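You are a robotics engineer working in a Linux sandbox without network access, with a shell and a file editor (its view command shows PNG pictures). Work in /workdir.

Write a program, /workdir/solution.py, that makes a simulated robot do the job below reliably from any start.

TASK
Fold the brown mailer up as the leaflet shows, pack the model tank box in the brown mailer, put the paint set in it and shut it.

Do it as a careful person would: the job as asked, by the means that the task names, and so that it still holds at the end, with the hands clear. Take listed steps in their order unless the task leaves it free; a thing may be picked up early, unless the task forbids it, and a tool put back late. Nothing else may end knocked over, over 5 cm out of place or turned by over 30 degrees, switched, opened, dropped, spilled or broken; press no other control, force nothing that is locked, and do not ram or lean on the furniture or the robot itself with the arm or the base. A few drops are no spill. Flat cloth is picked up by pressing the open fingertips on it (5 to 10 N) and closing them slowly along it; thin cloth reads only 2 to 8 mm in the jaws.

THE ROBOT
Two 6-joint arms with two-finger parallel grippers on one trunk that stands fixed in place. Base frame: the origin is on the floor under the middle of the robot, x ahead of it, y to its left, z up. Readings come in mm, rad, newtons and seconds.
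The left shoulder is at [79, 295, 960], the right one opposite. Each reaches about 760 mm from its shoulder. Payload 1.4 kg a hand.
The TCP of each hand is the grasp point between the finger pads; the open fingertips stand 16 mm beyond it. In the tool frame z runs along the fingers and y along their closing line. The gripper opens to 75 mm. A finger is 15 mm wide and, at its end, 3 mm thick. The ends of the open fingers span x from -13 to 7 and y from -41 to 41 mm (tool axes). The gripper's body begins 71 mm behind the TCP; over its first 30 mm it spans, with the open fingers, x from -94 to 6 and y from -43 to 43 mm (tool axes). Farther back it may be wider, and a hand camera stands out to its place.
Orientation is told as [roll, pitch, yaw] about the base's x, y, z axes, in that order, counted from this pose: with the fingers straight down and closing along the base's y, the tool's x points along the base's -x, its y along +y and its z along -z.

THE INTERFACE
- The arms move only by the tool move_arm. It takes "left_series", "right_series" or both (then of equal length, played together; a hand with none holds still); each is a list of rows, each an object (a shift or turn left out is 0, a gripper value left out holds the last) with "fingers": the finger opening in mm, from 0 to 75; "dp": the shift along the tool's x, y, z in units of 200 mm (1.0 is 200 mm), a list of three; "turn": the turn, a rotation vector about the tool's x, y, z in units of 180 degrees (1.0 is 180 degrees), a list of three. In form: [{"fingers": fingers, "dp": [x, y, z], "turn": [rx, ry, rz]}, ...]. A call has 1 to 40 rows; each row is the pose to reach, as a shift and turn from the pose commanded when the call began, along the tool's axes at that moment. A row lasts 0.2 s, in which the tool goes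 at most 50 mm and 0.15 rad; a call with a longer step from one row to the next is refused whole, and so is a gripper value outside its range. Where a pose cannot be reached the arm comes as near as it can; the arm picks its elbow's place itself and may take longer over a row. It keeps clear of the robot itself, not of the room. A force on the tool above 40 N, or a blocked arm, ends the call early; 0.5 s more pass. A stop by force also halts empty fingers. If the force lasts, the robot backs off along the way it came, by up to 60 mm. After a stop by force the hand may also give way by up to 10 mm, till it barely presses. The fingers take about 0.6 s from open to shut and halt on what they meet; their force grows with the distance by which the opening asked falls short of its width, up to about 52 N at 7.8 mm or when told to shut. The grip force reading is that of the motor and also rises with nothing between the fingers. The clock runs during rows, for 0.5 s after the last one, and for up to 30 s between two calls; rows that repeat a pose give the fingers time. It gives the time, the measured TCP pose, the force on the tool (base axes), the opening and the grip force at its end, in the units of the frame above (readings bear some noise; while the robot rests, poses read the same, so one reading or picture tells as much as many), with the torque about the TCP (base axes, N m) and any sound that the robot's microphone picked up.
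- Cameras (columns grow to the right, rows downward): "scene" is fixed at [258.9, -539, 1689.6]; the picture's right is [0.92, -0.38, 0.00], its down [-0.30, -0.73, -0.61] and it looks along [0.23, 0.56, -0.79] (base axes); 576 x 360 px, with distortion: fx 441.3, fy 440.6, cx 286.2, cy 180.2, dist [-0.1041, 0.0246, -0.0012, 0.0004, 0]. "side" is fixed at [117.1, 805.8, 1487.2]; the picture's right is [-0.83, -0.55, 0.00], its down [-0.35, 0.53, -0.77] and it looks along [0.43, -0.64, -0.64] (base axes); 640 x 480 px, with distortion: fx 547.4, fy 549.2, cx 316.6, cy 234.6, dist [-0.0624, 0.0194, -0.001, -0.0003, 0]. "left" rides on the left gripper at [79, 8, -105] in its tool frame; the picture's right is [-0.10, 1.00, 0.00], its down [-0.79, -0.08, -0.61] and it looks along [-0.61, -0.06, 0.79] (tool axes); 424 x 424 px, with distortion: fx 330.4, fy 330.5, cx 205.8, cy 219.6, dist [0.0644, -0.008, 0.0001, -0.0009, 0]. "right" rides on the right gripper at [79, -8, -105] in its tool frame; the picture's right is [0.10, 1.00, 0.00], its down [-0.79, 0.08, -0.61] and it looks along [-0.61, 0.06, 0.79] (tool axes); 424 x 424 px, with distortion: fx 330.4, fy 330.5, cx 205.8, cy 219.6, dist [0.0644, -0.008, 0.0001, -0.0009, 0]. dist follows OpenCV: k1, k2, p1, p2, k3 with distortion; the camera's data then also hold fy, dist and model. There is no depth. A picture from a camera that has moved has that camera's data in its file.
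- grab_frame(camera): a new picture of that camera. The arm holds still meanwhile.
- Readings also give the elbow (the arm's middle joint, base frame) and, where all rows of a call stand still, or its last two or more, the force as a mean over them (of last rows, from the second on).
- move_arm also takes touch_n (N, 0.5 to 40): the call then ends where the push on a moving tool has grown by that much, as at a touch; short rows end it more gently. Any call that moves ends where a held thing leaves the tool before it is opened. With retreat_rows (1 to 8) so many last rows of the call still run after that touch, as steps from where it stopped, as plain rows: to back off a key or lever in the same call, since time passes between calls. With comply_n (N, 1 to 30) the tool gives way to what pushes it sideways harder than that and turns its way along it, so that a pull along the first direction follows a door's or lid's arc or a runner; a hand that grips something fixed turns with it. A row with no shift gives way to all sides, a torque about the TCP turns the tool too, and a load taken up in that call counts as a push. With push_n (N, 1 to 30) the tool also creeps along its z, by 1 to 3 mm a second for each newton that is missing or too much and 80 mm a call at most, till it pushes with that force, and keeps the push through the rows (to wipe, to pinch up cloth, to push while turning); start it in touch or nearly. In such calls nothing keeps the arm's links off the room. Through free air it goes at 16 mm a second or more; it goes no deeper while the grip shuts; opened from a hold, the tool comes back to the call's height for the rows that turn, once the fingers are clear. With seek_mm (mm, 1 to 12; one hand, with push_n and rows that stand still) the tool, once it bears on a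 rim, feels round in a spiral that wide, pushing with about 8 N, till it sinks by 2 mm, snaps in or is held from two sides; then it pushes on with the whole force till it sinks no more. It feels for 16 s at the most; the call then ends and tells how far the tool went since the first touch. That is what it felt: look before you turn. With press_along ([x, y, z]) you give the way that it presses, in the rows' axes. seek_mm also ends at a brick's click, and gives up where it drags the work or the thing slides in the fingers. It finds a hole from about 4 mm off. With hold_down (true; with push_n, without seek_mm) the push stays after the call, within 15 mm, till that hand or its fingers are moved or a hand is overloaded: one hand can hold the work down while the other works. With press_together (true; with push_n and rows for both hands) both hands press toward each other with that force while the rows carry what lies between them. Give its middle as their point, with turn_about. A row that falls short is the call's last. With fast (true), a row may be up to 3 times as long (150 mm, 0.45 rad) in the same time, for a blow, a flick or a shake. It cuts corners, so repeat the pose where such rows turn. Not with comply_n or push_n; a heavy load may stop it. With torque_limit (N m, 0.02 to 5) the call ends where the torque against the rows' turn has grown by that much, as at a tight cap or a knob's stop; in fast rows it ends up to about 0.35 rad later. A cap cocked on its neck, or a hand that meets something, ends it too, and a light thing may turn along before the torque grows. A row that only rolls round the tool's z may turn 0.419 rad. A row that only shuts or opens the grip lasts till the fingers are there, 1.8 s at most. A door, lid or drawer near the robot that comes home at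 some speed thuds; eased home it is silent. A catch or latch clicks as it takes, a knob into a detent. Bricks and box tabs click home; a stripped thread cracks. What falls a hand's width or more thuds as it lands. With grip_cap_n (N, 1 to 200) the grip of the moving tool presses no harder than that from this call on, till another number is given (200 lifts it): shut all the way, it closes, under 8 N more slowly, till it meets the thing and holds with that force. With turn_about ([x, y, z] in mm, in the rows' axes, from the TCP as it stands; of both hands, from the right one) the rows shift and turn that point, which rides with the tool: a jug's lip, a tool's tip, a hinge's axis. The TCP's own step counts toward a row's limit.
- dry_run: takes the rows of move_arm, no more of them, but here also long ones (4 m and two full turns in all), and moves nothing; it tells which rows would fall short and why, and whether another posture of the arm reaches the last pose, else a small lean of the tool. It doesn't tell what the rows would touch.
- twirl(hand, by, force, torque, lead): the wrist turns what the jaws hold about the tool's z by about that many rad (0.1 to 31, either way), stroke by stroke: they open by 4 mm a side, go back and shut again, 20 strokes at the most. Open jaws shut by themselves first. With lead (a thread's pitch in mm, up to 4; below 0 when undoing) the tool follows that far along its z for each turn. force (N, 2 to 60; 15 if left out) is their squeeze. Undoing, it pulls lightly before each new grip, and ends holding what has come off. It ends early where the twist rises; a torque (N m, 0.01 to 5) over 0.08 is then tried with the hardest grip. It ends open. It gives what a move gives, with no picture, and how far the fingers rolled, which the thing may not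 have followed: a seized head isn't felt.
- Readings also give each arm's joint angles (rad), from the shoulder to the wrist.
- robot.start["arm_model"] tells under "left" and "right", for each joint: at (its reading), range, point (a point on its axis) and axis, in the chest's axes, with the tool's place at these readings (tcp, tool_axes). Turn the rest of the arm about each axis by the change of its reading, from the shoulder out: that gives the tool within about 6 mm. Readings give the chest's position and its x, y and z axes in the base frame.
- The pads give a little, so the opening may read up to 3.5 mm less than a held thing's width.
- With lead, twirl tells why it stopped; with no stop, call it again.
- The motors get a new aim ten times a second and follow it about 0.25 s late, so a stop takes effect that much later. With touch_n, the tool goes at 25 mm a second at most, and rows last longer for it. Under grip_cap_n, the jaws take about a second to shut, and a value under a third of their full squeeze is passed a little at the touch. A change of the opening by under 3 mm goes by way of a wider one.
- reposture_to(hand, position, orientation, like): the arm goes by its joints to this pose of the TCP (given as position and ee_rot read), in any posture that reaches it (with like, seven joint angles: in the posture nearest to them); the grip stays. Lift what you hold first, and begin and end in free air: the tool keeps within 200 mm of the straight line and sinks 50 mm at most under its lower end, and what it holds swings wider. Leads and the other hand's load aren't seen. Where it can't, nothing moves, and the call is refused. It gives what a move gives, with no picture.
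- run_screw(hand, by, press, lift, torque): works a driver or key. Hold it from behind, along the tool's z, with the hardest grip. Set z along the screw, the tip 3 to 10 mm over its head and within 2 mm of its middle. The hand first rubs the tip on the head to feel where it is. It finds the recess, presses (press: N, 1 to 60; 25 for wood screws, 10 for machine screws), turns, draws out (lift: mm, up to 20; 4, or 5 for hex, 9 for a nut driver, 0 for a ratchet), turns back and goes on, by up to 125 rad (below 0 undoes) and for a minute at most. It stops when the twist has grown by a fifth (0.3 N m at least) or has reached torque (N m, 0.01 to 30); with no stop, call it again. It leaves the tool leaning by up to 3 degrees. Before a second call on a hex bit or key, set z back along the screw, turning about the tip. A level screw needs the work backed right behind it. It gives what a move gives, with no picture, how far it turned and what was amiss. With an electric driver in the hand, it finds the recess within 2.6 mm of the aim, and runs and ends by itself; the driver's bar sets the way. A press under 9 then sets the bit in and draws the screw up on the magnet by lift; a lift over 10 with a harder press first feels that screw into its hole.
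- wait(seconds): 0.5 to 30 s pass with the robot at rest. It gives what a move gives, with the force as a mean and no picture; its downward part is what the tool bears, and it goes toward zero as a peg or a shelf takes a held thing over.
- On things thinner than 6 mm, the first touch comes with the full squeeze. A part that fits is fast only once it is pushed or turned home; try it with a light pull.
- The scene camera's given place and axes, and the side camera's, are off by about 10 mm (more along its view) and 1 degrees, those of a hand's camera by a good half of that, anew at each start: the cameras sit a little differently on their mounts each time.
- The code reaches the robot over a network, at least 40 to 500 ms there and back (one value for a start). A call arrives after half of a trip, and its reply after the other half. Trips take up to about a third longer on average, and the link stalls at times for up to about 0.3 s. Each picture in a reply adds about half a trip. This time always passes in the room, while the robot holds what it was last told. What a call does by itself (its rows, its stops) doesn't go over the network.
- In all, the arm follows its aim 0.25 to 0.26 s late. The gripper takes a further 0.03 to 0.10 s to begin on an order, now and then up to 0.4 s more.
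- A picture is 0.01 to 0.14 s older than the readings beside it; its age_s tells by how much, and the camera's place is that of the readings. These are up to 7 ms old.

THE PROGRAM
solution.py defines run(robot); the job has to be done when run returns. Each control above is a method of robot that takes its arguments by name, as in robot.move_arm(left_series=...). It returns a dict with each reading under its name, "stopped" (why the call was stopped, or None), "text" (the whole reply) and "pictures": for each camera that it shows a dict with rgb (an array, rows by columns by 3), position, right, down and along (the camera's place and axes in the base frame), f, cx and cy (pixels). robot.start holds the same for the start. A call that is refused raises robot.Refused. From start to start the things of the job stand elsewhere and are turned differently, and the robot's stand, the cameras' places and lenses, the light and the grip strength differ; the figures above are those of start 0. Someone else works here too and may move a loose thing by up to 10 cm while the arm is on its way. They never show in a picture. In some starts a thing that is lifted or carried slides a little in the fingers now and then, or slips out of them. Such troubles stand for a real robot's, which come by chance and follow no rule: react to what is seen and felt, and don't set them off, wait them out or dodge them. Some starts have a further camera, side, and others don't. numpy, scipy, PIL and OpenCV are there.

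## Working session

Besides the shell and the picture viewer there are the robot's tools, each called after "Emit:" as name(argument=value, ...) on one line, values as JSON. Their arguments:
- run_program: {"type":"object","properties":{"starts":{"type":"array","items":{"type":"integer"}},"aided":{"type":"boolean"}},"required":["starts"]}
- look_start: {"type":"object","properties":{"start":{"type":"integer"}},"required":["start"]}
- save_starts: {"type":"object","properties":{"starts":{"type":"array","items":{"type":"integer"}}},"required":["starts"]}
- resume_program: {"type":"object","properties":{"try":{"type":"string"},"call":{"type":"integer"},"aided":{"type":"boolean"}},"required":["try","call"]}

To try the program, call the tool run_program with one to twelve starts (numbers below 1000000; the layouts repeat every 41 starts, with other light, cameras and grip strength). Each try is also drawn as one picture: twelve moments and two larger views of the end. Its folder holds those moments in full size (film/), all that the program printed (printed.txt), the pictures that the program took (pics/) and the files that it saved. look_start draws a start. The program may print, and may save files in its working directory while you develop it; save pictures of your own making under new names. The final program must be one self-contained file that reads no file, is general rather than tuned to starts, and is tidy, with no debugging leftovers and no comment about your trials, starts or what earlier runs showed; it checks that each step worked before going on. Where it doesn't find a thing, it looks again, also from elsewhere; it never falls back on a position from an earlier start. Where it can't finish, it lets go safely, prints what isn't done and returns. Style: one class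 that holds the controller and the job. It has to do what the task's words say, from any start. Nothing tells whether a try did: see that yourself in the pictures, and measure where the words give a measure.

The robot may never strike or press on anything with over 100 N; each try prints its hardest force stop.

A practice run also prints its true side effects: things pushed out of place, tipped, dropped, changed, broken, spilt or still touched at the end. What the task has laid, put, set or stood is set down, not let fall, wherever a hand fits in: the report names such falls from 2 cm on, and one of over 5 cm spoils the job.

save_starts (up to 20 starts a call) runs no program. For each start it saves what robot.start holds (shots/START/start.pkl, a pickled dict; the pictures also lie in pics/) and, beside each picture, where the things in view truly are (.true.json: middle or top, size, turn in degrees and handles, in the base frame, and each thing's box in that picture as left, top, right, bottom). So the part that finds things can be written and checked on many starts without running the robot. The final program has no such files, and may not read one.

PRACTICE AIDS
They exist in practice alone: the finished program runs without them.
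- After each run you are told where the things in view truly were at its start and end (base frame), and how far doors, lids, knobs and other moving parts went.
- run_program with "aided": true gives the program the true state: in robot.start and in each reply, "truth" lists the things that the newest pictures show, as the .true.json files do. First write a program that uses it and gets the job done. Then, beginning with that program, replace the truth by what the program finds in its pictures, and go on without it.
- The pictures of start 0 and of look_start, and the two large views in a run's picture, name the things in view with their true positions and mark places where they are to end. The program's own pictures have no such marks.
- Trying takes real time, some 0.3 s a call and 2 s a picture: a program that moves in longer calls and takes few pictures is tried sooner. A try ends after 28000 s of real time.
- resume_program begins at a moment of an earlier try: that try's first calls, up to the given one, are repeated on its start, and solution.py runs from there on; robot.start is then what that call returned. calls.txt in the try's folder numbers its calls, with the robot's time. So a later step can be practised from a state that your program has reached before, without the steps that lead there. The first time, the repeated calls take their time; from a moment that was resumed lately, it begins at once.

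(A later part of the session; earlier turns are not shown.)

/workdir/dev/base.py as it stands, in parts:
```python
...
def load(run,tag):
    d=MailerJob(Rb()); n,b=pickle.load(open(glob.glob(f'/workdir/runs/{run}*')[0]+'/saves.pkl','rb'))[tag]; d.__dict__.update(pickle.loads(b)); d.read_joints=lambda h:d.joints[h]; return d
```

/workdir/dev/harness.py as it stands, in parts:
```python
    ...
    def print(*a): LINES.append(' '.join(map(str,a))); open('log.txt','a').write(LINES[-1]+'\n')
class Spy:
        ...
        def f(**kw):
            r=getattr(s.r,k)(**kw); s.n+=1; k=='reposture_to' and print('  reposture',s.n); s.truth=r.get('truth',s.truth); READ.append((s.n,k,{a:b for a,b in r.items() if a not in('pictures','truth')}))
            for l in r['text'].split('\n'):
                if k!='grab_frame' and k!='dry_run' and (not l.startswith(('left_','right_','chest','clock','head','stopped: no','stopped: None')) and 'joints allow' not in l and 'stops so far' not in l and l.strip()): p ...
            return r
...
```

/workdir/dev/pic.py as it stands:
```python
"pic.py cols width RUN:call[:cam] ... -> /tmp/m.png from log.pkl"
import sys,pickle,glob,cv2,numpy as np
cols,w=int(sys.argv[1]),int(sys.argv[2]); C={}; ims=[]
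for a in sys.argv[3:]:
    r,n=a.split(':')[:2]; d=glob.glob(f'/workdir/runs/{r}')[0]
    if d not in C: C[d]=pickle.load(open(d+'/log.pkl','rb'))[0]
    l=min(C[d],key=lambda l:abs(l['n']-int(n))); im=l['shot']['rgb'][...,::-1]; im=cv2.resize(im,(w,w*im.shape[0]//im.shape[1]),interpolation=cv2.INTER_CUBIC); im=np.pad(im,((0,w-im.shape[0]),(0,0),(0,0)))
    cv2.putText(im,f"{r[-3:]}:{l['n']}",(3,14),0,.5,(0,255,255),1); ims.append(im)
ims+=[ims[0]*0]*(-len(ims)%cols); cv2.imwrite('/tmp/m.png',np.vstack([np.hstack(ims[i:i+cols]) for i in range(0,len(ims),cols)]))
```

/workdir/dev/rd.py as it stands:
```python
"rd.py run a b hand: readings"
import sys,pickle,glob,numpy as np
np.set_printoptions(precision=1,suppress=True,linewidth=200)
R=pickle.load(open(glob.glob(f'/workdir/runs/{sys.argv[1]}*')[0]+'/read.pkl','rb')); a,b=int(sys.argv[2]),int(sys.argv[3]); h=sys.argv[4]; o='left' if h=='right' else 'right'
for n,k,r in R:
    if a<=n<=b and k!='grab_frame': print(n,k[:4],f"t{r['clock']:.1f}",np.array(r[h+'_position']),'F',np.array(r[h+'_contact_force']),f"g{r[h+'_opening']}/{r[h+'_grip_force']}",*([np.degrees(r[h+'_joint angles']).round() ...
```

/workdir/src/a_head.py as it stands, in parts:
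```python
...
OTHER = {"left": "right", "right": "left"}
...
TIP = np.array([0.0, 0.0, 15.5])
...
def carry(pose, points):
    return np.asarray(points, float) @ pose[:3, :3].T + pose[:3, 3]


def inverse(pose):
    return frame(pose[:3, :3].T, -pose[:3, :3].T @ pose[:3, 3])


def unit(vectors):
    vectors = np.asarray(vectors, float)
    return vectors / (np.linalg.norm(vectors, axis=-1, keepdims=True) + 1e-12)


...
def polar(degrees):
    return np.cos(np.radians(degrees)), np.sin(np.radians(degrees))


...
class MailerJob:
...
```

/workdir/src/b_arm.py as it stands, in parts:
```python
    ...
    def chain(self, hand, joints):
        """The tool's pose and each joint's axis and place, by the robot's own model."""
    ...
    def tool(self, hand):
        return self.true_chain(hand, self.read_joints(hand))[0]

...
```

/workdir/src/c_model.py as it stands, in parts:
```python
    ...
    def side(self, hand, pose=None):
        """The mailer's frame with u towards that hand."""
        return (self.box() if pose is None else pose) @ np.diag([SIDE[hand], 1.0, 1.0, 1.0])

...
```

```bash
cd /workdir; cat > /tmp/a.py <<'E'
import sys; sys.path.insert(0,'/workdir/dev'); from base import *
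d=MailerJob(Rb()); a=d.arms['right']; print(np.degrees(a['range']).round().tolist()); t,ax,p=d.chain('right',np.array([0,0,0,0,1.57,0.])); print(p,ax,t[:3,3])
for j4 in (0,10,20,25,30,40,50): 
    t,ax,p=d.chain('right',np.array([0,1.2,np.radians(j4),0,1.57,0.])); print(j4,np.linalg.norm(p[3]-p[1]),np.degrees(np.arccos(unit(p[3]-p[2])@unit(p[2]-p[1]))))
L=pickle.load(open('/workdir/dev/lay.pkl','rb'))
for k in range(41):
    M,_,T,P=L[k]; o=''
    for t,s,sz in((P,(60,-300),(100,44)),(T,(60,300),(125,54))):
        w=np.array(t['centre'][:2])-s; r=np.linalg.norm(w); b=np.degrees(np.arctan2(w[1],w[0])); rel=(t['yaw']-b+90)%180-90
        if r>590: o+=f" {t['name'][:5]} r{r:.0f} b{b:.0f} rel{rel:.0f} near{r-abs(polar(rel)[0])*sz[0]/2-abs(polar(rel)[1])*sz[1]/2:.0f}"
    if o: print(k,o)
E
python /tmp/a.py
```

```text
[[-148.0, 173.0], [-88.0, 118.0], [2.0, 175.0], [-88.0, 88.0], [2.0, 178.0], [-118.0, 118.0]]
[[  59.9 -299.9  919.2]
 [  79.9 -299.8  960.1]
 [  79.9 -299.9 1224.1]
 [  20.  -299.9 1469.1]
 [ -19.5 -299.9 1543.1]
 [  20.  -299.9 1578.4]] [[ 0.  0.  1.]
 [-0.  1.  0.]
 [-0.  1. -0.]
 [-0.  1. -0.]
 [ 1.  0. -0.]
 [-0.  0.  1.]] [  64.  -299.8 1709.4]
0 512.5527342945568 13.755587711984571
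10 515.9888247583958 3.7556145323973853
20 515.4999897799017 6.2444441502664105
25 513.7837202205626 11.244434267304971
30 511.0899555874119 16.244430429439202
40 502.7923394548623 26.244427066972047
50 490.67039859301184 36.2444254854076
0  paint r719 b18 rel-18 near665
4  paint r599 b1 rel69 near561
5  paint r604 b5 rel83 near576
6  paint r610 b21 rel-10 near557
9  paint r727 b14 rel-54 near680
14  paint r735 b14 rel41 near683
15  paint r598 b12 rel-35 near545
17  paint r592 b4 rel23 near538
18  paint r638 b13 rel76 near605
20  paint r619 b18 rel-57 near573
22  paint r594 b8 rel30 near540
29  paint r722 b6 rel-80 near692
34  paint r626 b9 rel-27 near572
36  paint r590 b2 rel4 near539
37  paint r616 b8 rel19 near561
39  paint r706 b12 rel-14 near652
```

```bash
cd /workdir; cat > dev/tip.py <<'E'
"tip.py run a b hand: tip in the mailer's side frame"
import sys; sys.path.insert(0,'/workdir/dev'); from base import *
d0=glob.glob(f'/workdir/runs/{sys.argv[1]}*')[0]; R=pickle.load(open(d0+'/read.pkl','rb')); L,am=pickle.load(open(d0+'/log.pkl','rb')); a,b,h=int(sys.argv[2]),int(sys.argv[3]),sys.argv[4]
rb=Rb(); rb.start=dict(Rb.start,arm_model=am); d=MailerJob(rb); f=lambda x:','.join(f'{y:.0f}' for y in x)
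for n,k,r in R:
    if a<=n<=b and k!='grab_frame':
        d.state=next((l for l in L if l['n']>n),L[-1])['state']; d.reading=r; B=inverse(d.side(h)); o=OTHER[h]; T=B@d.tool(h)
        print(n,f"t{r['clock']:.0f} ({f(carry(T,TIP))}) z({f(100*T[:3,2])}) F({f(B[:3,:3]@r[h+'_contact_force'])}) g{r[h+'_opening']}/{r[h+'_grip_force']:.0f} | o({f(carry(B@d.tool(o),TIP))}) g{r[o+'_opening']}",r.get('heard') or '')
E
python dev/tip.py 069_start100 294 348 left; echo; python dev/tip.py 069_start103 297 322 left
```

```text
294 t544 (242,-7,28) z(-69,42,-59) F(0,0,1) g0.1/45 | o(-22,-47,26) g2.0 
295 t546 (237,-10,5) z(-69,42,-59) F(-0,-1,2) g0.1/45 | o(-30,-51,31) g3.7 
296 t546 (238,-4,6) z(-69,43,-58) F(-1,-1,2) g0.1/45 | o(-31,-50,31) g2.1 
297 t547 (237,-7,6) z(-69,43,-58) F(0,-0,-2) g0.1/44 | o(-31,-50,31) g2.1 
298 t548 (218,-3,6) z(-68,44,-58) F(3,-1,-0) g0.1/45 | o(-31,-50,32) g2.1 
299 t549 (219,-3,6) z(-68,44,-58) F(5,-2,3) g0.1/44 | o(-29,-49,31) g2.1 
300 t550 (219,-3,6) z(-68,44,-58) F(3,-1,2) g0.1/45 | o(-30,-50,30) g2.1 
301 t555 (81,-13,60) z(1,41,-91) F(0,-1,2) g70.0/0 | o(-28,-50,30) g2.1 
302 t557 (76,-10,14) z(1,42,-91) F(-0,-0,1) g32.5/0 | o(-28,-50,30) g2.1 
303 t560 (87,-9,12) z(1,42,-91) F(-0,0,-1) g2.5/58 | o(-29,-50,29) g2.1 
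304 t561 (88,-9,11) z(1,42,-91) F(-0,1,-1) g2.7/9 | o(-29,-50,29) g2.1 
305 t562 (89,-10,5) z(1,41,-91) F(1,-1,15) g2.7/10 | o(-29,-50,29) g2.1 
306 t564 (88,-9,7) z(0,42,-91) F(-0,-2,4) g2.5/9 | o(-29,-50,29) g2.1 
307 t565 (88,-8,8) z(1,42,-91) F(0,-0,0) g27.9/0 | o(-29,-50,29) g2.1 
308 t568 (86,-8,91) z(0,42,-91) F(-0,1,-3) g27.9/0 | o(-29,-50,29) g2.1 
309 t571 (120,-22,109) z(-17,17,-97) F(-1,1,-1) g74.8/0 | o(-29,-50,29) g2.1 
311 t578 (233,-15,28) z(-69,42,-59) F(-1,-1,2) g0.3/42 | o(-30,-55,29) g2.1 
312 t579 (232,-16,5) z(-69,42,-59) F(-0,-0,1) g0.3/42 | o(-37,-56,33) g2.1 
313 t580 (231,-14,5) z(-69,42,-58) F(-0,-1,1) g0.3/42 | o(-37,-56,33) g2.1 
314 t581 (208,-16,6) z(-69,43,-58) F(1,0,1) g0.3/42 | o(-37,-56,33) g2.1 
315 t582 (208,-16,6) z(-69,43,-58) F(1,2,1) g0.3/42 | o(-31,-52,29) g2.1 
316 t583 (208,-16,6) z(-69,43,-58) F(1,0,1) g0.3/42 | o(-32,-52,28) g2.1 
317 t587 (81,-8,64) z(-0,43,-90) F(1,-0,3) g70.0/0 | o(-32,-52,28) g2.1 
318 t590 (74,-5,19) z(-1,44,-90) F(-1,0,2) g32.2/2 | o(-32,-52,28) g2.1 
319 t592 (86,-4,16) z(1,44,-90) F(-2,0,-0) g8.2/54 | o(-32,-52,28) g2.1 
320 t594 (86,-4,16) z(0,44,-90) F(-1,2,1) g8.8/10 | o(-32,-52,28) g2.1 
321 t595 (86,-7,8) z(1,43,-90) F(1,-1,16) g8.9/10 | o(-33,-52,28) g2.1 
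322 t596 (86,-4,11) z(1,44,-90) F(2,-3,4) g8.9/10 | o(-33,-52,28) g2.1 
323 t598 (85,-4,11) z(1,44,-90) F(-0,-0,0) g28.3/0 | o(-33,-52,28) g2.1 
324 t600 (83,-9,92) z(-1,42,-91) F(-0,2,-3) g28.3/0 | o(-32,-53,28) g2.1 
325 t604 (121,-22,109) z(-17,17,-97) F(-1,2,-0) g74.7/0 | o(-32,-53,28) g2.1 
327 t609 (121,-10,85) z(-49,42,-76) F(1,-0,2) g69.6/0 | o(-31,-53,28) g2.1 
328 t612 (62,-9,66) z(-49,43,-76) F(2,1,0) g69.7/1 | o(-31,-53,28) g2.1 
329 t614 (76,-6,18) z(1,43,-90) F(-0,0,3) g32.1/1 | o(-31,-53,28) g2.1 
330 t617 (87,-6,14) z(1,43,-90) F(-2,2,-0) g8.0/58 | o(-32,-53,28) g2.1 
331 t618 (87,-6,14) z(1,44,-90) F(-2,1,-0) g9.0/10 | o(-32,-53,28) g2.1 
332 t620 (86,-8,8) z(1,43,-90) F(1,-1,19) g9.1/11 | o(-32,-53,28) g2.1 
333 t621 (87,-5,10) z(1,43,-90) F(1,-2,7) g9.1/10 | o(-32,-53,28) g2.1 
334 t623 (86,-5,11) z(1,44,-90) F(1,1,0) g27.8/0 | o(-32,-53,28) g2.1 
335 t625 (84,-10,91) z(-1,42,-91) F(-1,0,-1) g28.0/0 | o(-31,-54,28) g2.1 
336 t628 (122,-23,109) z(-17,17,-97) F(-2,1,0) g74.6/0 | o(-31,-54,28) g2.1 
340 t630 (122,-23,109) z(-17,17,-97) F(-1,1,-0) g74.6/0 | o(-31,-53,28) g2.1 
341 t632 (122,-23,109) z(-17,17,-97) F(-2,1,-1) g74.6/0 | o(-31,-53,28) g2.1 
342 t632 (122,-23,109) z(-17,17,-97) F(-2,1,-1) g74.6/0 | o(-29,-53,30) g2.1 
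343 t634 (122,-23,109) z(-17,17,-97) F(-2,1,-1) g74.6/0 | o(-28,-52,30) g24.2 
344 t635 (122,-23,109) z(-17,17,-97) F(-2,2,-1) g74.6/0 | o(-30,-56,73) g24.2 
345 t637 (122,-23,109) z(-17,17,-97) F(-1,2,-0) g74.6/0 | o(-31,-55,119) g24.2 
346 t639 (343,-87,177) z(-0,-0,-100) F(-1,1,0) g74.6/0 | o(-31,-55,119) g24.2 
347 t641 (343,-87,177) z(-0,-0,-100) F(-1,2,0) g74.6/0 | o(-258,-59,174) g75.1 
348 t643 (122,-20,111) z(-17,17,-97) F(2,-2,-0) g74.6/0 | o(-258,-59,174) g75.1 

297 t630 (239,-16,29) z(-69,43,-59) F(0,0,2) g0.0/44 | o(-24,-58,28) g2.2 
298 t632 (236,-18,5) z(-69,42,-58) F(-1,-1,3) g0.0/44 | o(-31,-55,33) g2.2 
299 t632 (235,-16,6) z(-69,43,-58) F(2,0,-3) g0.0/45 | o(-31,-56,33) g2.2 
300 t634 (213,-17,6) z(-69,43,-58) F(2,0,-1) g0.0/44 | o(-31,-55,33) g2.2 
301 t635 (213,-16,6) z(-69,43,-58) F(2,1,-2) g0.0/44 | o(-29,-54,28) g2.2 
302 t636 (213,-16,6) z(-69,43,-58) F(1,1,-2) g0.0/45 | o(-30,-54,28) g2.2 
303 t641 (80,-8,64) z(-0,42,-91) F(-1,0,3) g70.3/0 | o(-32,-53,28) g2.1 
304 t644 (72,-5,18) z(-1,43,-90) F(-1,0,3) g32.5/0 | o(-32,-52,28) g2.1 
305 t646 (83,-4,17) z(-1,44,-90) F(-2,1,3) g8.7/23 | o(-33,-52,28) g2.1 
306 t648 (83,-4,17) z(-1,44,-90) F(-2,2,2) g8.7/23 | o(-33,-52,28) g2.1 
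307 t650 (84,-6,14) z(-1,43,-90) F(1,-4,22) g8.7/23 | o(-33,-52,28) g2.1 
308 t651 (83,-4,16) z(-1,44,-90) F(1,-5,12) g8.7/23 | o(-33,-52,28) g2.1 
309 t653 (82,-4,9) z(-1,43,-90) F(-1,-2,3) g27.9/0 | o(-33,-52,28) g2.1 
310 t655 (83,-7,91) z(-1,42,-91) F(-0,1,-1) g27.8/0 | o(-32,-53,28) g2.2 
311 t659 (119,-17,114) z(-18,18,-97) F(-3,3,-0) g74.7/0 | o(-32,-53,28) g2.2 
313 t665 (124,-9,87) z(-49,42,-76) F(-1,0,1) g69.6/0 | o(-30,-55,28) g2.2 
314 t668 (62,-9,67) z(-50,42,-76) F(3,-4,1) g69.4/0 | o(-30,-55,28) g2.2 
315 t671 (76,-7,16) z(0,43,-90) F(-0,-1,2) g32.0/1 | o(-30,-55,28) g2.1 
316 t673 (85,-6,13) z(0,43,-90) F(-1,1,0) g8.5/58 | o(-31,-55,28) g2.1 
317 t675 (85,-6,13) z(0,43,-90) F(-2,2,-0) g8.8/10 | o(-31,-55,28) g2.1 
318 t677 (86,-7,5) z(-0,43,-90) F(-1,-1,13) g9.1/11 | o(-31,-55,28) g2.1 click
319 t678 (85,-5,7) z(-0,44,-90) F(2,-2,2) g9.0/10 | o(-31,-55,28) g2.1 
320 t680 (91,-6,7) z(2,43,-90) F(2,-1,4) g28.0/0 | o(-31,-55,28) g2.1 
321 t682 (87,-7,91) z(-0,43,-90) F(0,0,-2) g27.9/0 | o(-31,-55,28) g2.1 
322 t687 (120,-21,108) z(-18,17,-97) F(1,-0,0) g75.0/0 | o(-31,-55,27) g2.1 
```

```bash
cd /workdir; for k in 111 120 82 91 96 121 95 87 108; do echo "##### $k"; awk '/== close the right/{p=1} /== pack the/{p=0} p' runs/069_start$k/log.txt | grep -E "o=|TXT|Could" | sed -E 's/\[[0-9]+ t[0-9]+\] close_side //; s/  TXT [0-9]+ heard: //' | cut -c1-90 | tr '\n' '|'; echo; done
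```

```text
##### 111
  TXT 221 stopped in row 3 (right hand): the force on the tool passed its limit at 40 N (t|Could not close the right side yet: a move was cut short: stopped in row 3 (right hand): t|[223 t450]   truth front=90 back=85 lbe=-17 lo=3 rfe=88 x=400 y=37 yaw=-88 tilt=3|[235 t470] script r q70 front=67 back=79 rfe=86 rbe=88 ro=-0 rt=1 ri=1|  TXT 258 stopped in row 3 (right hand): the force on the tool passed its limit at 40 N (t|Could not close the right side yet: a move was cut short: stopped in row 3 (right hand): t|[260 t522]   truth front=90 back=84 lbe=-17 lo=2 rfe=88 rbe=89 x=404 y=37 yaw=-87|[272 t542] script r q70 front=67 back=78 rfe=87 rbe=88 ro=-1 rt=-0 ri=0|click|r q63 ro=88 rt=83 ri=97|r q75 ro=88 rt=83/90 ri=96/90|click|  TXT 367 stopped in row 6 (left hand): the force on the tool passed its limit at 40 N (th|Could not close the left side yet: a move was cut short: stopped in row 6 (left hand): the|[369 t746]   truth front=90 back=86 lfe=90 lbe=90 lo=90 lt=82 li=98 rfe=89 rbe=89 ro=90 rt|[383 t768] script l q68 e(-1,-5,-1) lfe=82/90 lbe=79/90 lo=88 lt=84/82 li=97|l q68 e(-0,-4,-1) lfe=81/89 lbe=78/89 lo=88 lt=85/93 li=96/87|
##### 120
click|r q63 e(1,3,-3) ro=88 rt=79 ri=96/100|r q75 e(0,3,-3) ro=87 rt=79/84 ri=96|click|l q69 e(0,-1,-3) lo=88 lt=84 li=97|l q76 e(1,-0,-3) lo=88 lt=84 li=96/93|
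##### 82
click|r q68 ro=88 rt=82 ri=96|r q83 e(-0,1,2) ro=88 rt=83/87 ri=96/92|click|l q59 lo=88 lt=84/82 li=97|l q71 lo=88 lt=87/95 li=96/85|
##### 91
r q49 ro=50 rt=41/45 ri=70/65|r q62 ro=88 rt=81 ri=96/100|click|r q61 ro=87 rt=84/90 ri=96/89|r q71 ro=87 rt=84/90 ri=96/89|click|l q69 lo=88 lt=83 li=96|l q78 lo=88 lt=84/87 li=96/92|
##### 96
  TXT 199 stopped in row 3 (right hand): the force on the tool passed its limit at 40 N (t|Could not close the right side yet: a move was cut short: stopped in row 3 (right hand): t|[201 t384]   truth front=89 back=84 lbe=-16 lo=3 rfe=88 rbe=89 x=406 y=8 yaw=-89 tilt=3|[213 t404] script r q70 front=66 back=78 rfe=86 rbe=87 ro=-1 rt=1 ri=1|click|r q66 ro=87 rt=82 ri=96|r q78 e(2,-0,-2) ro=87 rt=83/87 ri=96/92|  TXT 302 stopped in row 3 (left hand): the force on the tool passed its limit at 40 N (th|Could not close the left side yet: a move was cut short: stopped in row 3 (left hand): the|[304 t591]   truth front=89 back=83 lfe=89 rfe=89 rbe=89 ro=90 rt=87 ri=93 x=405 y=2 yaw=-|[316 t610] script l q86 e(-1,-5,-2) lfe=88 lbe=86/90 lo=-1 lt=-1 li=-0|click|l q68 lo=88 lt=84 li=97|l q77 lo=88 lt=84/88 li=96/92|
##### 121
click|r q60 ro=87 rt=81/85 ri=96|r q75 ro=87 rt=81/86 ri=96/93|click|l q70 lo=88 lt=83 li=96|l q76 lo=88 lt=86 li=97/92|
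##### 95
click|r q63 ro=88 rt=83/86 ri=96|r q75 ro=88 rt=83/88 ri=96/91|click|l q65 lo=88 lt=85 li=97/93|l q74 lo=88 lt=86/89 li=97/91|
##### 87
r q46 ro=47/52 rt=40/50 ri=71/65|click|r q62 ro=88 rt=81 ri=96/99|r q75 ro=87 rt=83/88 ri=96/92|click|l q64 lo=88 lt=84/81 li=97|l q70 lo=88 lt=86/94 li=96/85|
##### 108
click|r q61 ro=87 rt=82 ri=96|r q73 e(-0,4,2) ro=87 rt=82/87 ri=96/93|click|l q64 lo=88 lt=84 li=97|l q73 lo=88 lt=85 li=97/92|
```

```bash
cd /workdir; grep -h "  in close_side" runs/069_start{111,96}/log.txt | cut -c1-200; python dev/tip.py 069_start111 216 222 right;  python dev/tip.py 069_start111 362 368 left; python dev/tip.py 069_start96 296 303 left; python dev/rd.py 069_start111 216 222 right j; python dev/tip.py 069_start91 200 232 right | sed -n 1,22p; grep -n "def roll_side" solution.py
```

```text
  in close_side:1663 roll_side:1172 l(35,-50,12) m(0,1,1) F(-0,1,-0) g2.1/59 r(222,-5,7) m(0,0,0) F(0,1,0) g0.1/1
  in close_side:1663 roll_side:1172 l(40,-49,11) m(5,2,-1) F(1,1,1) g2.0/59 r(214,-4,9) m(0,0,0) F(0,-1,2) g0.0/0
  in close_side:1663 roll_side:1186 l(86,-0,9) m(0,0,0) F(0,1,1) g9.5/5 r(30,-52,29) m(2,1,-0) F(0,-0,-0) g2.3/59
  in close_side:1663 roll_side:1172 l(35,-51,12) m(1,0,0) F(1,-1,1) g1.7/51 r(209,-11,5) m(0,0,0) F(-0,-1,-1) g0.0/34
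  in close_side:1663 roll_side:1172 l(217,-9,7) m(0,0,0) F(1,1,-2) g0.1/0 r(36,-51,33) m(-0,-0,-2) F(-0,0,0) g2.2/51
216 t439 (121,-21,109) z(-17,17,-97) F(-0,0,1) g74.7/0 | o(-35,-51,9) g2.1 
218 t446 (233,-11,27) z(-69,42,-59) F(-0,-1,1) g0.1/42 | o(-35,-52,9) g2.1 
219 t448 (231,-11,6) z(-69,42,-58) F(2,-1,2) g0.1/42 | o(-35,-50,13) g2.1 
220 t449 (229,-9,6) z(-70,42,-58) F(0,-1,2) g0.1/42 | o(-35,-50,13) g2.1 
221 t450 (222,-5,7) z(-68,44,-58) F(0,1,0) g0.1/1 | o(-35,-51,13) g2.1 
362 t733 (215,-14,8) z(-67,43,-60) F(1,1,-2) g0.0/45 | o(-29,-54,28) g2.3 
363 t738 (84,-7,62) z(4,42,-90) F(0,0,4) g69.3/0 | o(-30,-55,28) g2.3 
364 t741 (76,-2,16) z(2,44,-90) F(1,0,2) g32.5/1 | o(-30,-55,28) g2.3 
365 t743 (87,-2,16) z(3,44,-90) F(-0,1,2) g8.3/59 | o(-31,-54,28) g2.3 
366 t744 (87,-2,16) z(3,44,-90) F(-1,2,2) g8.9/10 | o(-31,-54,28) g2.3 
367 t746 (86,-1,9) z(2,45,-89) F(0,1,1) g9.5/5 | o(-30,-52,29) g2.3 click
296 t580 (119,-20,107) z(-16,17,-97) F(1,-0,-1) g74.8/0 | o(-32,-55,28) g2.2 
298 t587 (233,-11,27) z(-68,42,-60) F(0,-1,2) g0.1/39 | o(-29,-53,28) g2.2 
299 t588 (230,-11,4) z(-69,42,-60) F(2,-2,3) g0.1/39 | o(-36,-51,33) g2.2 
300 t589 (231,-8,4) z(-69,43,-59) F(-1,-1,1) g0.1/39 | o(-36,-51,33) g2.2 
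301 t590 (229,-9,6) z(-70,42,-58) F(0,-3,3) g0.1/39 | o(-36,-51,33) g2.2 
302 t591 (217,-9,7) z(-69,43,-58) F(1,1,-2) g0.1/0 | o(-36,-51,33) g2.2 
216 move t438.9 [377.5 -77.6 878.1] F [0.1 0.1 0.9] g74.7/0.1 [ 40.  20.   0. 105.  39.  90. -50.] 
218 move t446.5 [ 389.5 -206.8  785.9] F [-0.9  0.1  1.2] g0.1/42.0 [ -7.  30.   0. 138. -18.  43.  19.] 
219 move t447.8 [ 388.7 -204.4  763.6] F [-1.  -1.6  1.8] g0.1/42.3 [ -6.  36.   0. 138. -24.  43.  20.] 
220 move t448.7 [ 390.8 -202.5  764.4] F [-0.8 -0.5  2.1] g0.1/42.2 [ -6.  36.   0. 137. -24.  43.  20.] 
221 move t450.1 [ 393.7 -194.6  765.4] F [ 0.7 -0.4  0.3] g0.1/0.6 [ -5.  36.   0. 139. -29.  45.  24.] stopped in row 3 (right hand): the force
200 t380 (85,2,22) z(0,45,-89) F(-0,0,0) g27.8/0 | o(-33,-53,9) g2.4 
201 t382 (87,-7,88) z(0,42,-91) F(-1,0,-3) g27.8/0 | o(-33,-53,9) g2.4 
202 t385 (122,-20,107) z(-17,16,-97) F(-2,2,-0) g75.2/0 | o(-33,-53,9) g2.4 
204 t392 (151,94,106) z(-88,-0,-47) F(-0,-4,0) g0.0/39 | o(-33,-53,9) g2.4 
205 t396 (149,87,110) z(-88,-0,-47) F(-1,-3,1) g0.0/39 | o(-33,-53,9) g2.4 
206 t402 (120,-18,108) z(-17,17,-97) F(-0,0,2) g74.6/0 | o(-33,-53,9) g2.4 
208 t408 (123,-7,85) z(-49,42,-76) F(1,1,0) g69.4/0 | o(-32,-53,9) g2.4 
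209 t410 (62,-4,68) z(-49,43,-76) F(5,-4,3) g69.5/0 | o(-32,-53,9) g2.4 
210 t413 (76,-4,15) z(0,43,-90) F(0,-0,3) g32.3/0 | o(-32,-53,9) g2.4 
211 t416 (86,-4,13) z(0,43,-90) F(-3,4,-0) g8.3/52 | o(-33,-54,9) g2.4 
212 t417 (86,-4,12) z(0,43,-90) F(-0,2,1) g9.0/12 | o(-33,-54,9) g2.4 
213 t419 (86,-6,7) z(-0,42,-91) F(-0,0,17) g9.2/10 | o(-32,-53,9) g2.4 
214 t420 (86,-4,9) z(0,43,-90) F(2,-3,4) g9.1/10 | o(-32,-53,9) g2.4 
215 t422 (86,-4,10) z(0,44,-90) F(-0,-0,1) g27.8/0 | o(-32,-53,9) g2.4 
216 t424 (86,-6,89) z(-0,42,-91) F(2,0,-2) g27.8/0 | o(-32,-53,9) g2.4 
217 t428 (121,-20,107) z(-17,16,-97) F(-3,4,0) g74.9/0 | o(-32,-53,9) g2.4 
219 t430 (78,-6,84) z(-42,0,-91) F(1,-1,0) g0.0/39 | o(-33,-53,9) g2.4 
220 t431 (80,-9,84) z(-42,-1,-91) F(-1,3,-1) g0.0/39 | o(-32,-53,9) g2.4 
221 t432 (78,-8,83) z(-42,-0,-91) F(-2,2,1) g0.0/39 | o(-32,-53,9) g2.4 
222 t433 (76,-6,66) z(-43,0,-91) F(-1,0,3) g0.0/39 | o(-32,-53,9) g2.4 click
223 t435 (77,-9,61) z(-42,-1,-91) F(-2,1,14) g0.0/39 | o(-32,-53,9) g2.4 
224 t437 (77,-8,94) z(-42,-1,-91) F(0,-0,-3) g0.0/39 | o(-32,-53,9) g2.4 
1147:    def roll_side(self, hand):
```

```bash
cd /workdir; python - <<'E'
import pickle,glob
R=pickle.load(open('runs/069_start111/read.pkl','rb'))
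for n,k,r in R:
    if n in(221,): print(n,r['text'][:1100])
for d in sorted(glob.glob('runs/06[3-9]*/read.pkl')):
    for n,k,r in pickle.load(open(d,'rb')):
        if r.get('stopped') and 'force' in r['stopped'] and not ('069' in d and n>395): print(d[5:18],n,r['stopped'][:34],round(r['right_opening']),round(r['left_opening']),end=' | ')
E
sed -n 219,223p runs/069_start111/calls.txt
```

```text
221 clock: 450.1
left_position: [347.6, 75.9, 775.2]
left_ee_rot: [0.042, -0.751, -1.585]
left_contact_force: [0.9, -0.1, -0.1]
left_torque: [0.03, -0.01, -0.03]
left_opening: 2.1
left_grip_force: 59.0
left_joint angles: [0.469, 0.454, 0.0, 2.295, -0.04, 0.935, -0.955]
left_elbow: [180.1, 240.3, 1198.9]
right_position: [393.7, -194.6, 765.4]
right_ee_rot: [0.923, -0.276, -0.384]
right_contact_force: [0.7, -0.4, 0.3]
right_torque: [-0.06, 0.04, 0.03]
right_opening: 0.1
right_grip_force: 0.6
right_joint angles: [-0.079, 0.628, 0.0, 2.424, -0.511, 0.78, 0.426]
right_elbow: [235.7, -314.9, 1173.8]
right joints allow a turn about the tool's z of: [1.571, -2.618]
chest position: [0.1, 0.2, 959.9]
chest axes: [[1.0, 0.0, 0.0], [0.0, 1.0, 0.0], [0.0, 0.0, 1.0]]
stops so far: 1, the hardest at 40 N
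stopped in row 3 (right hand): the force on the tool passed its limit at 40 N (the readings are from after the stop); the commanded pose is now the measured one
063_start32/r 121 stopped in row 13 (right hand): th 0 75 | 063_start6/re 203 stopped in row 7 (right hand): the 19 2 | 066_start6/re 45 stopped in row 5 (right hand): the 75 75 | 067_start43/r 47 stopped in row 5 (right hand): the 75 75 | 067_start43/r 56 stopped in row 3 (right hand): the 67 75 | 067_start43/r 65 stopped in row 4 (right hand): the 63 75 | 067_start43/r 405 stopped in row 2 (right hand): the 1 44 | 067_start47/r 55 stopped in row 4 (right hand): the 63 75 | 068_start64/r 431 stopped in row 6 (left hand): the  2 9 | 069_start111/ 221 stopped in row 3 (right hand): the 0 2 | 069_start111/ 258 stopped in row 3 (right hand): the 0 2 | 069_start111/ 367 stopped in row 6 (left hand): the  2 10 | 069_start121/ 394 stopped in row 5 (right hand): the 14 75 | 069_start82/r 85 stopped in row 2 (right hand): the 73 75 | 069_start82/r 111 stopped in row 1 (right hand): the 73 75 | 069_start91/r 57 stopped in row 7 (left hand): the  75 56 | 069_start96/r 199 stopped in row 3 (right hand): the 0 2 | 069_start96/r 302 stopped in row 3 (left hand): the  2 0 | 219 447.8 s move_arm
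220 448.7 s move_arm
221 450.1 s move_arm
222 450.3 s grab_frame
223 450.7 s grab_frame
```

```bash
cd /workdir; python dev/pic.py 4 318 069_start91:360 069_start91:391 069_start91:414 069_start82:401 069_start120:533 069_start87:519 069_start103:495 069_start103:484; grep -E "^\[(35[0-9]|360)" runs/069_start91/log.txt | cut -c1-120; for k in 120 95 87; do awk '/== fold the left/{p=1} p' runs/069_start$k/log.txt | cut -c1-150 | tr '\n' '|'; echo; done; grep -h Could runs/069_start87/log.txt
```

```text
[358 t669] pack r q66
[360] find_thing r paint r2.3 at [ 814. -103.] e[61. 22.  0.] 0 tilt0
== fold the left wing 433|[447 t800] close_wing l q69 e(0,-2,-3)|[449 t802] close_wing l q68 e(3,0,-3) lid=1 lw=3|  TXT 457 the right forearm leant on something, up to 13 N|[459 t822] close_wing l q45 e(-0,-0,-4) lid=8/1 lw=50|[469 t840] close_wing l q66 e(0,-2,-2) lid=1 lw=7|[477 t857] close_wing l q57 e(-0,-3,-3) lid=-0 lw=89|[482 t865] close_wing l q68 e(-0,-3,-3)|== fold the right wing 482|[497 t886] close_wing r q56 e(-2,4,-2) lw=82/91|[499 t889] close_wing r q58 e(1,2,-3) lid=5/-0 rw=4|[509 t908] close_wing r q57 e(0,6,-2) lid=-0 lw=99/91 rw=90|[514 t915] close_wing r q62 e(-2,4,-2) lw=80/91|== shut the lid 514|[517 t921] shut l q49 e(0,0,-3)|  land hold_side rise1 l(79,-35,68) m(0,-1,-2) F(0,1,8) g20.5/0 118.0|[524 t931] shut r q72 e(3,7,-2) lid=-0 tuck=2/-1|[533 t948] shut r q65 e(4,6,-3) lid=1 tuck=120/49|[537 t954] end front=90 back=83 lid=-4 tuck=46 lfe=90 lbe=90 lo=90 lt=86 li=94 lw=91 rt=83 rw=92 x=376 y=3 yaw=-97|
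== fold the left wing 373|[388 t738] close_wing l q63|[390 t740] close_wing l q68 lid=1 lw=2|  TXT 398 the right forearm leant on something, up to 10 N|[400 t761] close_wing l q59 e(-2,-4,-1) lid=-2/1 lw=15|[410 t782] close_wing l q56 e(-3,-5,-1) lid=2 lw=91|[415 t790] close_wing l q50 e(-3,-4,-1)|== fold the right wing 415|[430 t814] close_wing r q57|[432 t816] close_wing r q57 lid=2 rw=3|[441 t836] close_wing r q53 e(1,6,0) lid=-1 lw=98/92 rw=90|[446 t844] close_wing r q67|== shut the lid 446|[449 t850] shut l q52 rw=80/93|  land hold_side rise1 l(76,-35,67) m(-2,-1,-3) F(0,3,9) g20.4/0 108.0|[457 t861] shut r q58 e(3,5,-0) lid=1 tuck=120/-1|[461 t868] end front=90 back=85 lid=-2 tuck=-2 lfe=89 lbe=89 lo=90 lt=91 li=88 lw=92 rt=87 rw=93 x=389 y=-86 yaw=-101|
== fold the left wing 434|[448 t923] close_wing l q60 tilt1|[450 t926] close_wing l q66 tilt1 lid=0 lw=2|  TXT 458 the right forearm leant on something, up to 13 N|[460 t947] close_wing l q66 e(0,-5,-0) tilt1 lid=3 lw=13|[470 t970] close_wing l q63 e(-1,-4,-1) lid=1 lw=94|[475 t978] close_wing l q61|== fold the right wing 475|[490 t1004] close_wing r q52|[492 t1008] close_wing r q59 lid=3/0 lw=103/95 rw=2|[502 t1029] close_wing r q56 e(2,4,-0) lid=-0 rw=91|  reposture 507|[508 t1039] close_wing r q48 e(-0,4,-0) lw=84/95 rw=87/122|== shut the lid 508|[511 t1045] shut l q46|  land hold_side rise0 l(77,-34,67) m(-2,0,-3) F(-1,1,10) g20.0/0 111.0|[519 t1059] shut r q58 e(5,3,-0) lid=1 tuck=120/-1|[523 t1066] end front=89 back=85 lid=-3 tuck=-2 lfe=89 lbe=89 lo=90 lt=94 li=85 lw=95 rt=86 rw=93 x=394 y=-97 yaw=-100|
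Could not pack the paint set yet: the right hand missed the paint set
```

View /tmp/m.png

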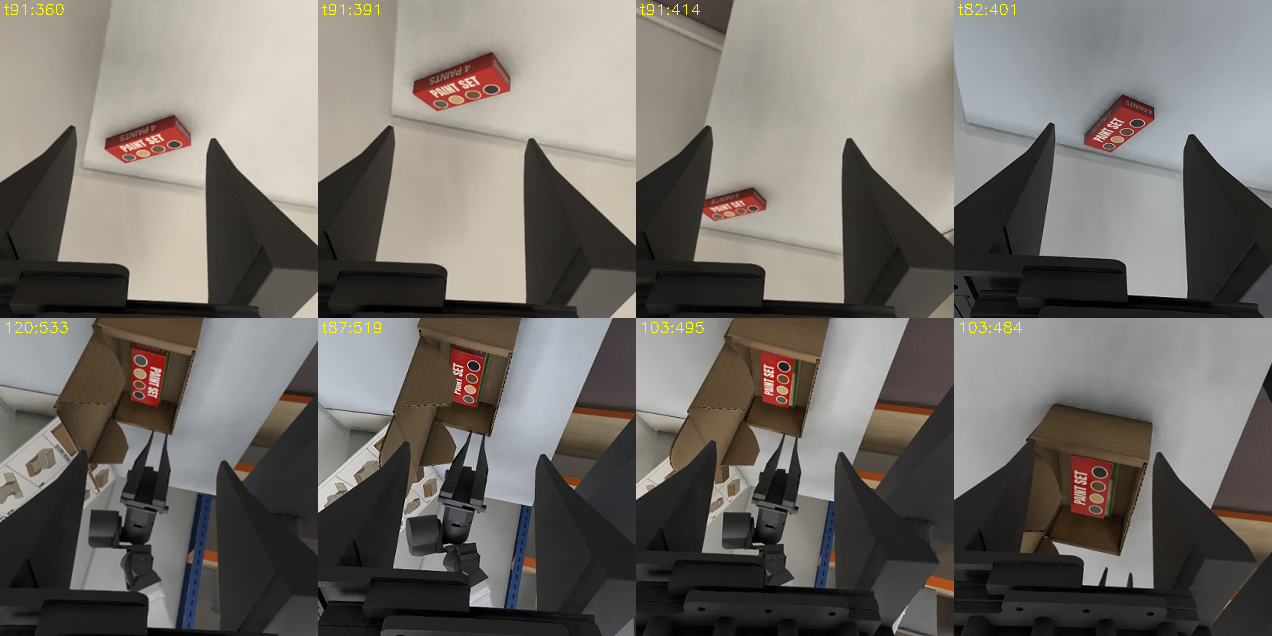

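```bash
cd /workdir; python dev/tip.py 069_start120 450 476 left; python dev/tip.py 069_start95 391 399 left; python dev/rd.py 069_start95 396 399 right j;  python dev/rd.py 069_start95 396 399 left j; grep -h leant runs/06[5-8]*/log.txt | cut -c1-70 | head; python dev/pic.py 4 318 069_start120:449 069_start120:459 069_start120:469 069_start95:400
```

```text
450 t806 (142,109,124) z(-88,0,-47) F(0,1,0) g53.8/0 | o(-33,-53,24) g1.9 
451 t808 (117,107,110) z(-88,-1,-47) F(1,0,1) g53.8/0 | o(-33,-53,24) g1.9 
452 t808 (118,109,107) z(-88,0,-47) F(0,-0,1) g53.8/0 | o(-33,-53,24) g1.9 
453 t809 (118,108,108) z(-88,-0,-47) F(1,-3,-1) g53.8/0 | o(-33,-53,24) g1.9 
454 t812 (90,64,118) z(-88,6,-48) F(4,6,-2) g53.8/0 | o(-34,-56,24) g1.9 
455 t815 (42,71,122) z(-89,4,-46) F(7,-1,1) g21.2/0 | o(-37,-57,24) g1.9 
456 t816 (36,65,113) z(-88,1,-47) F(2,-2,0) g0.0/30 | o(-36,-56,24) g1.9 
457 t819 (114,48,119) z(-88,5,-47) F(-2,5,-2) g74.4/0 | o(-33,-67,24) g2.6 
458 t822 (165,-40,228) z(-55,15,-82) F(1,0,-2) g74.9/0 | o(-36,-62,25) g2.2 
460 t825 (142,58,122) z(-88,-0,-47) F(-2,-6,0) g53.7/0 | o(-34,-48,24) g2.2 
461 t826 (117,60,109) z(-88,-0,-47) F(1,2,-1) g53.7/0 | o(-34,-48,24) g2.2 
462 t827 (116,61,109) z(-88,-0,-47) F(0,-4,0) g53.7/0 | o(-34,-48,24) g2.2 
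463 t828 (117,63,113) z(-88,0,-47) F(1,0,-0) g53.7/0 | o(-34,-48,24) g2.2 
464 t830 (78,30,112) z(-89,-2,-45) F(0,3,-1) g53.7/0 | o(-34,-48,24) g2.2 
465 t832 (33,44,114) z(-89,-1,-46) F(1,-2,0) g21.6/0 | o(-34,-47,24) g2.2 
466 t834 (32,51,115) z(-88,0,-47) F(-0,-2,1) g2.3/23 | o(-34,-47,24) g2.2 
467 t837 (116,16,112) z(-88,-0,-47) F(-0,-0,-1) g75.0/0 | o(-34,-47,24) g2.2 
468 t840 (164,-40,227) z(-55,15,-82) F(1,0,-1) g75.0/0 | o(-34,-47,24) g2.2 
470 t844 (144,91,127) z(-88,0,-47) F(-0,1,1) g54.0/0 | o(-32,-49,24) g2.2 
471 t845 (118,90,113) z(-88,-1,-47) F(1,-0,2) g54.0/0 | o(-32,-50,23) g2.2 
472 t848 (82,34,111) z(-88,0,-47) F(1,0,-0) g54.0/0 | o(-32,-50,23) g2.2 
473 t850 (36,40,114) z(-88,-1,-47) F(2,-2,1) g21.1/1 | o(-32,-48,24) g2.2 
474 t852 (34,47,113) z(-88,-0,-47) F(3,-2,2) g8.3/31 | o(-32,-48,24) g2.2 
475 t855 (117,13,112) z(-88,-0,-47) F(-1,-1,-0) g75.0/0 | o(-32,-48,24) g2.2 
476 t857 (165,-39,228) z(-55,15,-82) F(0,1,-2) g75.0/0 | o(-32,-48,24) g2.2 
391 t745 (143,111,123) z(-88,0,-47) F(-1,0,1) g53.7/0 | o(-34,-51,27) g2.0 
392 t746 (117,108,108) z(-88,-1,-47) F(2,-1,1) g53.7/0 | o(-34,-51,27) g2.0 
393 t747 (117,113,111) z(-89,1,-47) F(-1,2,-2) g53.7/0 | o(-34,-51,27) g2.0 
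394 t748 (117,110,109) z(-88,0,-47) F(-1,3,-1) g53.7/0 | o(-34,-51,27) g2.0 
395 t751 (91,62,114) z(-87,5,-48) F(5,2,-1) g53.9/0 | o(-35,-51,27) g2.0 
396 t754 (45,71,116) z(-88,5,-48) F(5,-2,2) g21.4/0 | o(-40,-53,26) g2.0 
397 t755 (40,70,112) z(-88,2,-48) F(3,-0,2) g0.0/39 | o(-40,-53,26) g2.0 
398 t758 (117,43,113) z(-88,4,-47) F(-2,5,-2) g74.8/0 | o(-36,-62,26) g2.1 
399 t761 (165,-40,224) z(-55,15,-82) F(-0,0,-1) g74.9/0 | o(-36,-60,26) g2.0 
396 move t753.5 [ 338.3 -145.7  788. ] F [-0.5 -2.5  3.9] g2.0/50.2 [ 16.  23.   0. 127.  23.  52. -73.] 
397 move t755.4 [ 338.6 -145.7  788. ] F [-0.3 -3.   3.4] g2.0/49.9 [ 16.  23.   0. 127.  23.  52. -73.] 
398 move t758.3 [ 329.5 -142.8  788.3] F [-1.8 -0.8  3.3] g2.1/50.0 [ 17.  23.   0. 127.  25.  52. -76.] 
399 move t760.7 [ 331.3 -142.6  788.2] F [-1.5  0.6  3.4] g2.0/49.6 [ 17.  23.   0. 127.  24.  52. -74.] 
396 move t753.5 [457.4 -29.6 871.1] F [-2.5  5.2  1.9] g21.4/0.0 [ 28.  34.   0. 103.  -3.  44. -38.] 
397 move t755.4 [457.6 -34.3 867.1] F [-0.7  3.2  2.2] g0.0/38.7 [ 29.  36.   0. 100.  -1.  43. -37.] 
398 move t758.3 [423.7  39.9 866.7] F [ 4.9 -2.1 -1.5] g74.8/0.0 [ 21.  25.   0. 118.  -3.  39. -46.] 
399 move t760.7 [336.7  77.8 985.1] F [ 0.3  0.  -1. ] g74.9/0.0 [ 35.  -1.   0. 108.  46.  71. -51.] 
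  TXT 297 the right forearm leant on something, up to 8 N
  TXT 534 the left forearm leant on something, up to 7 N
```

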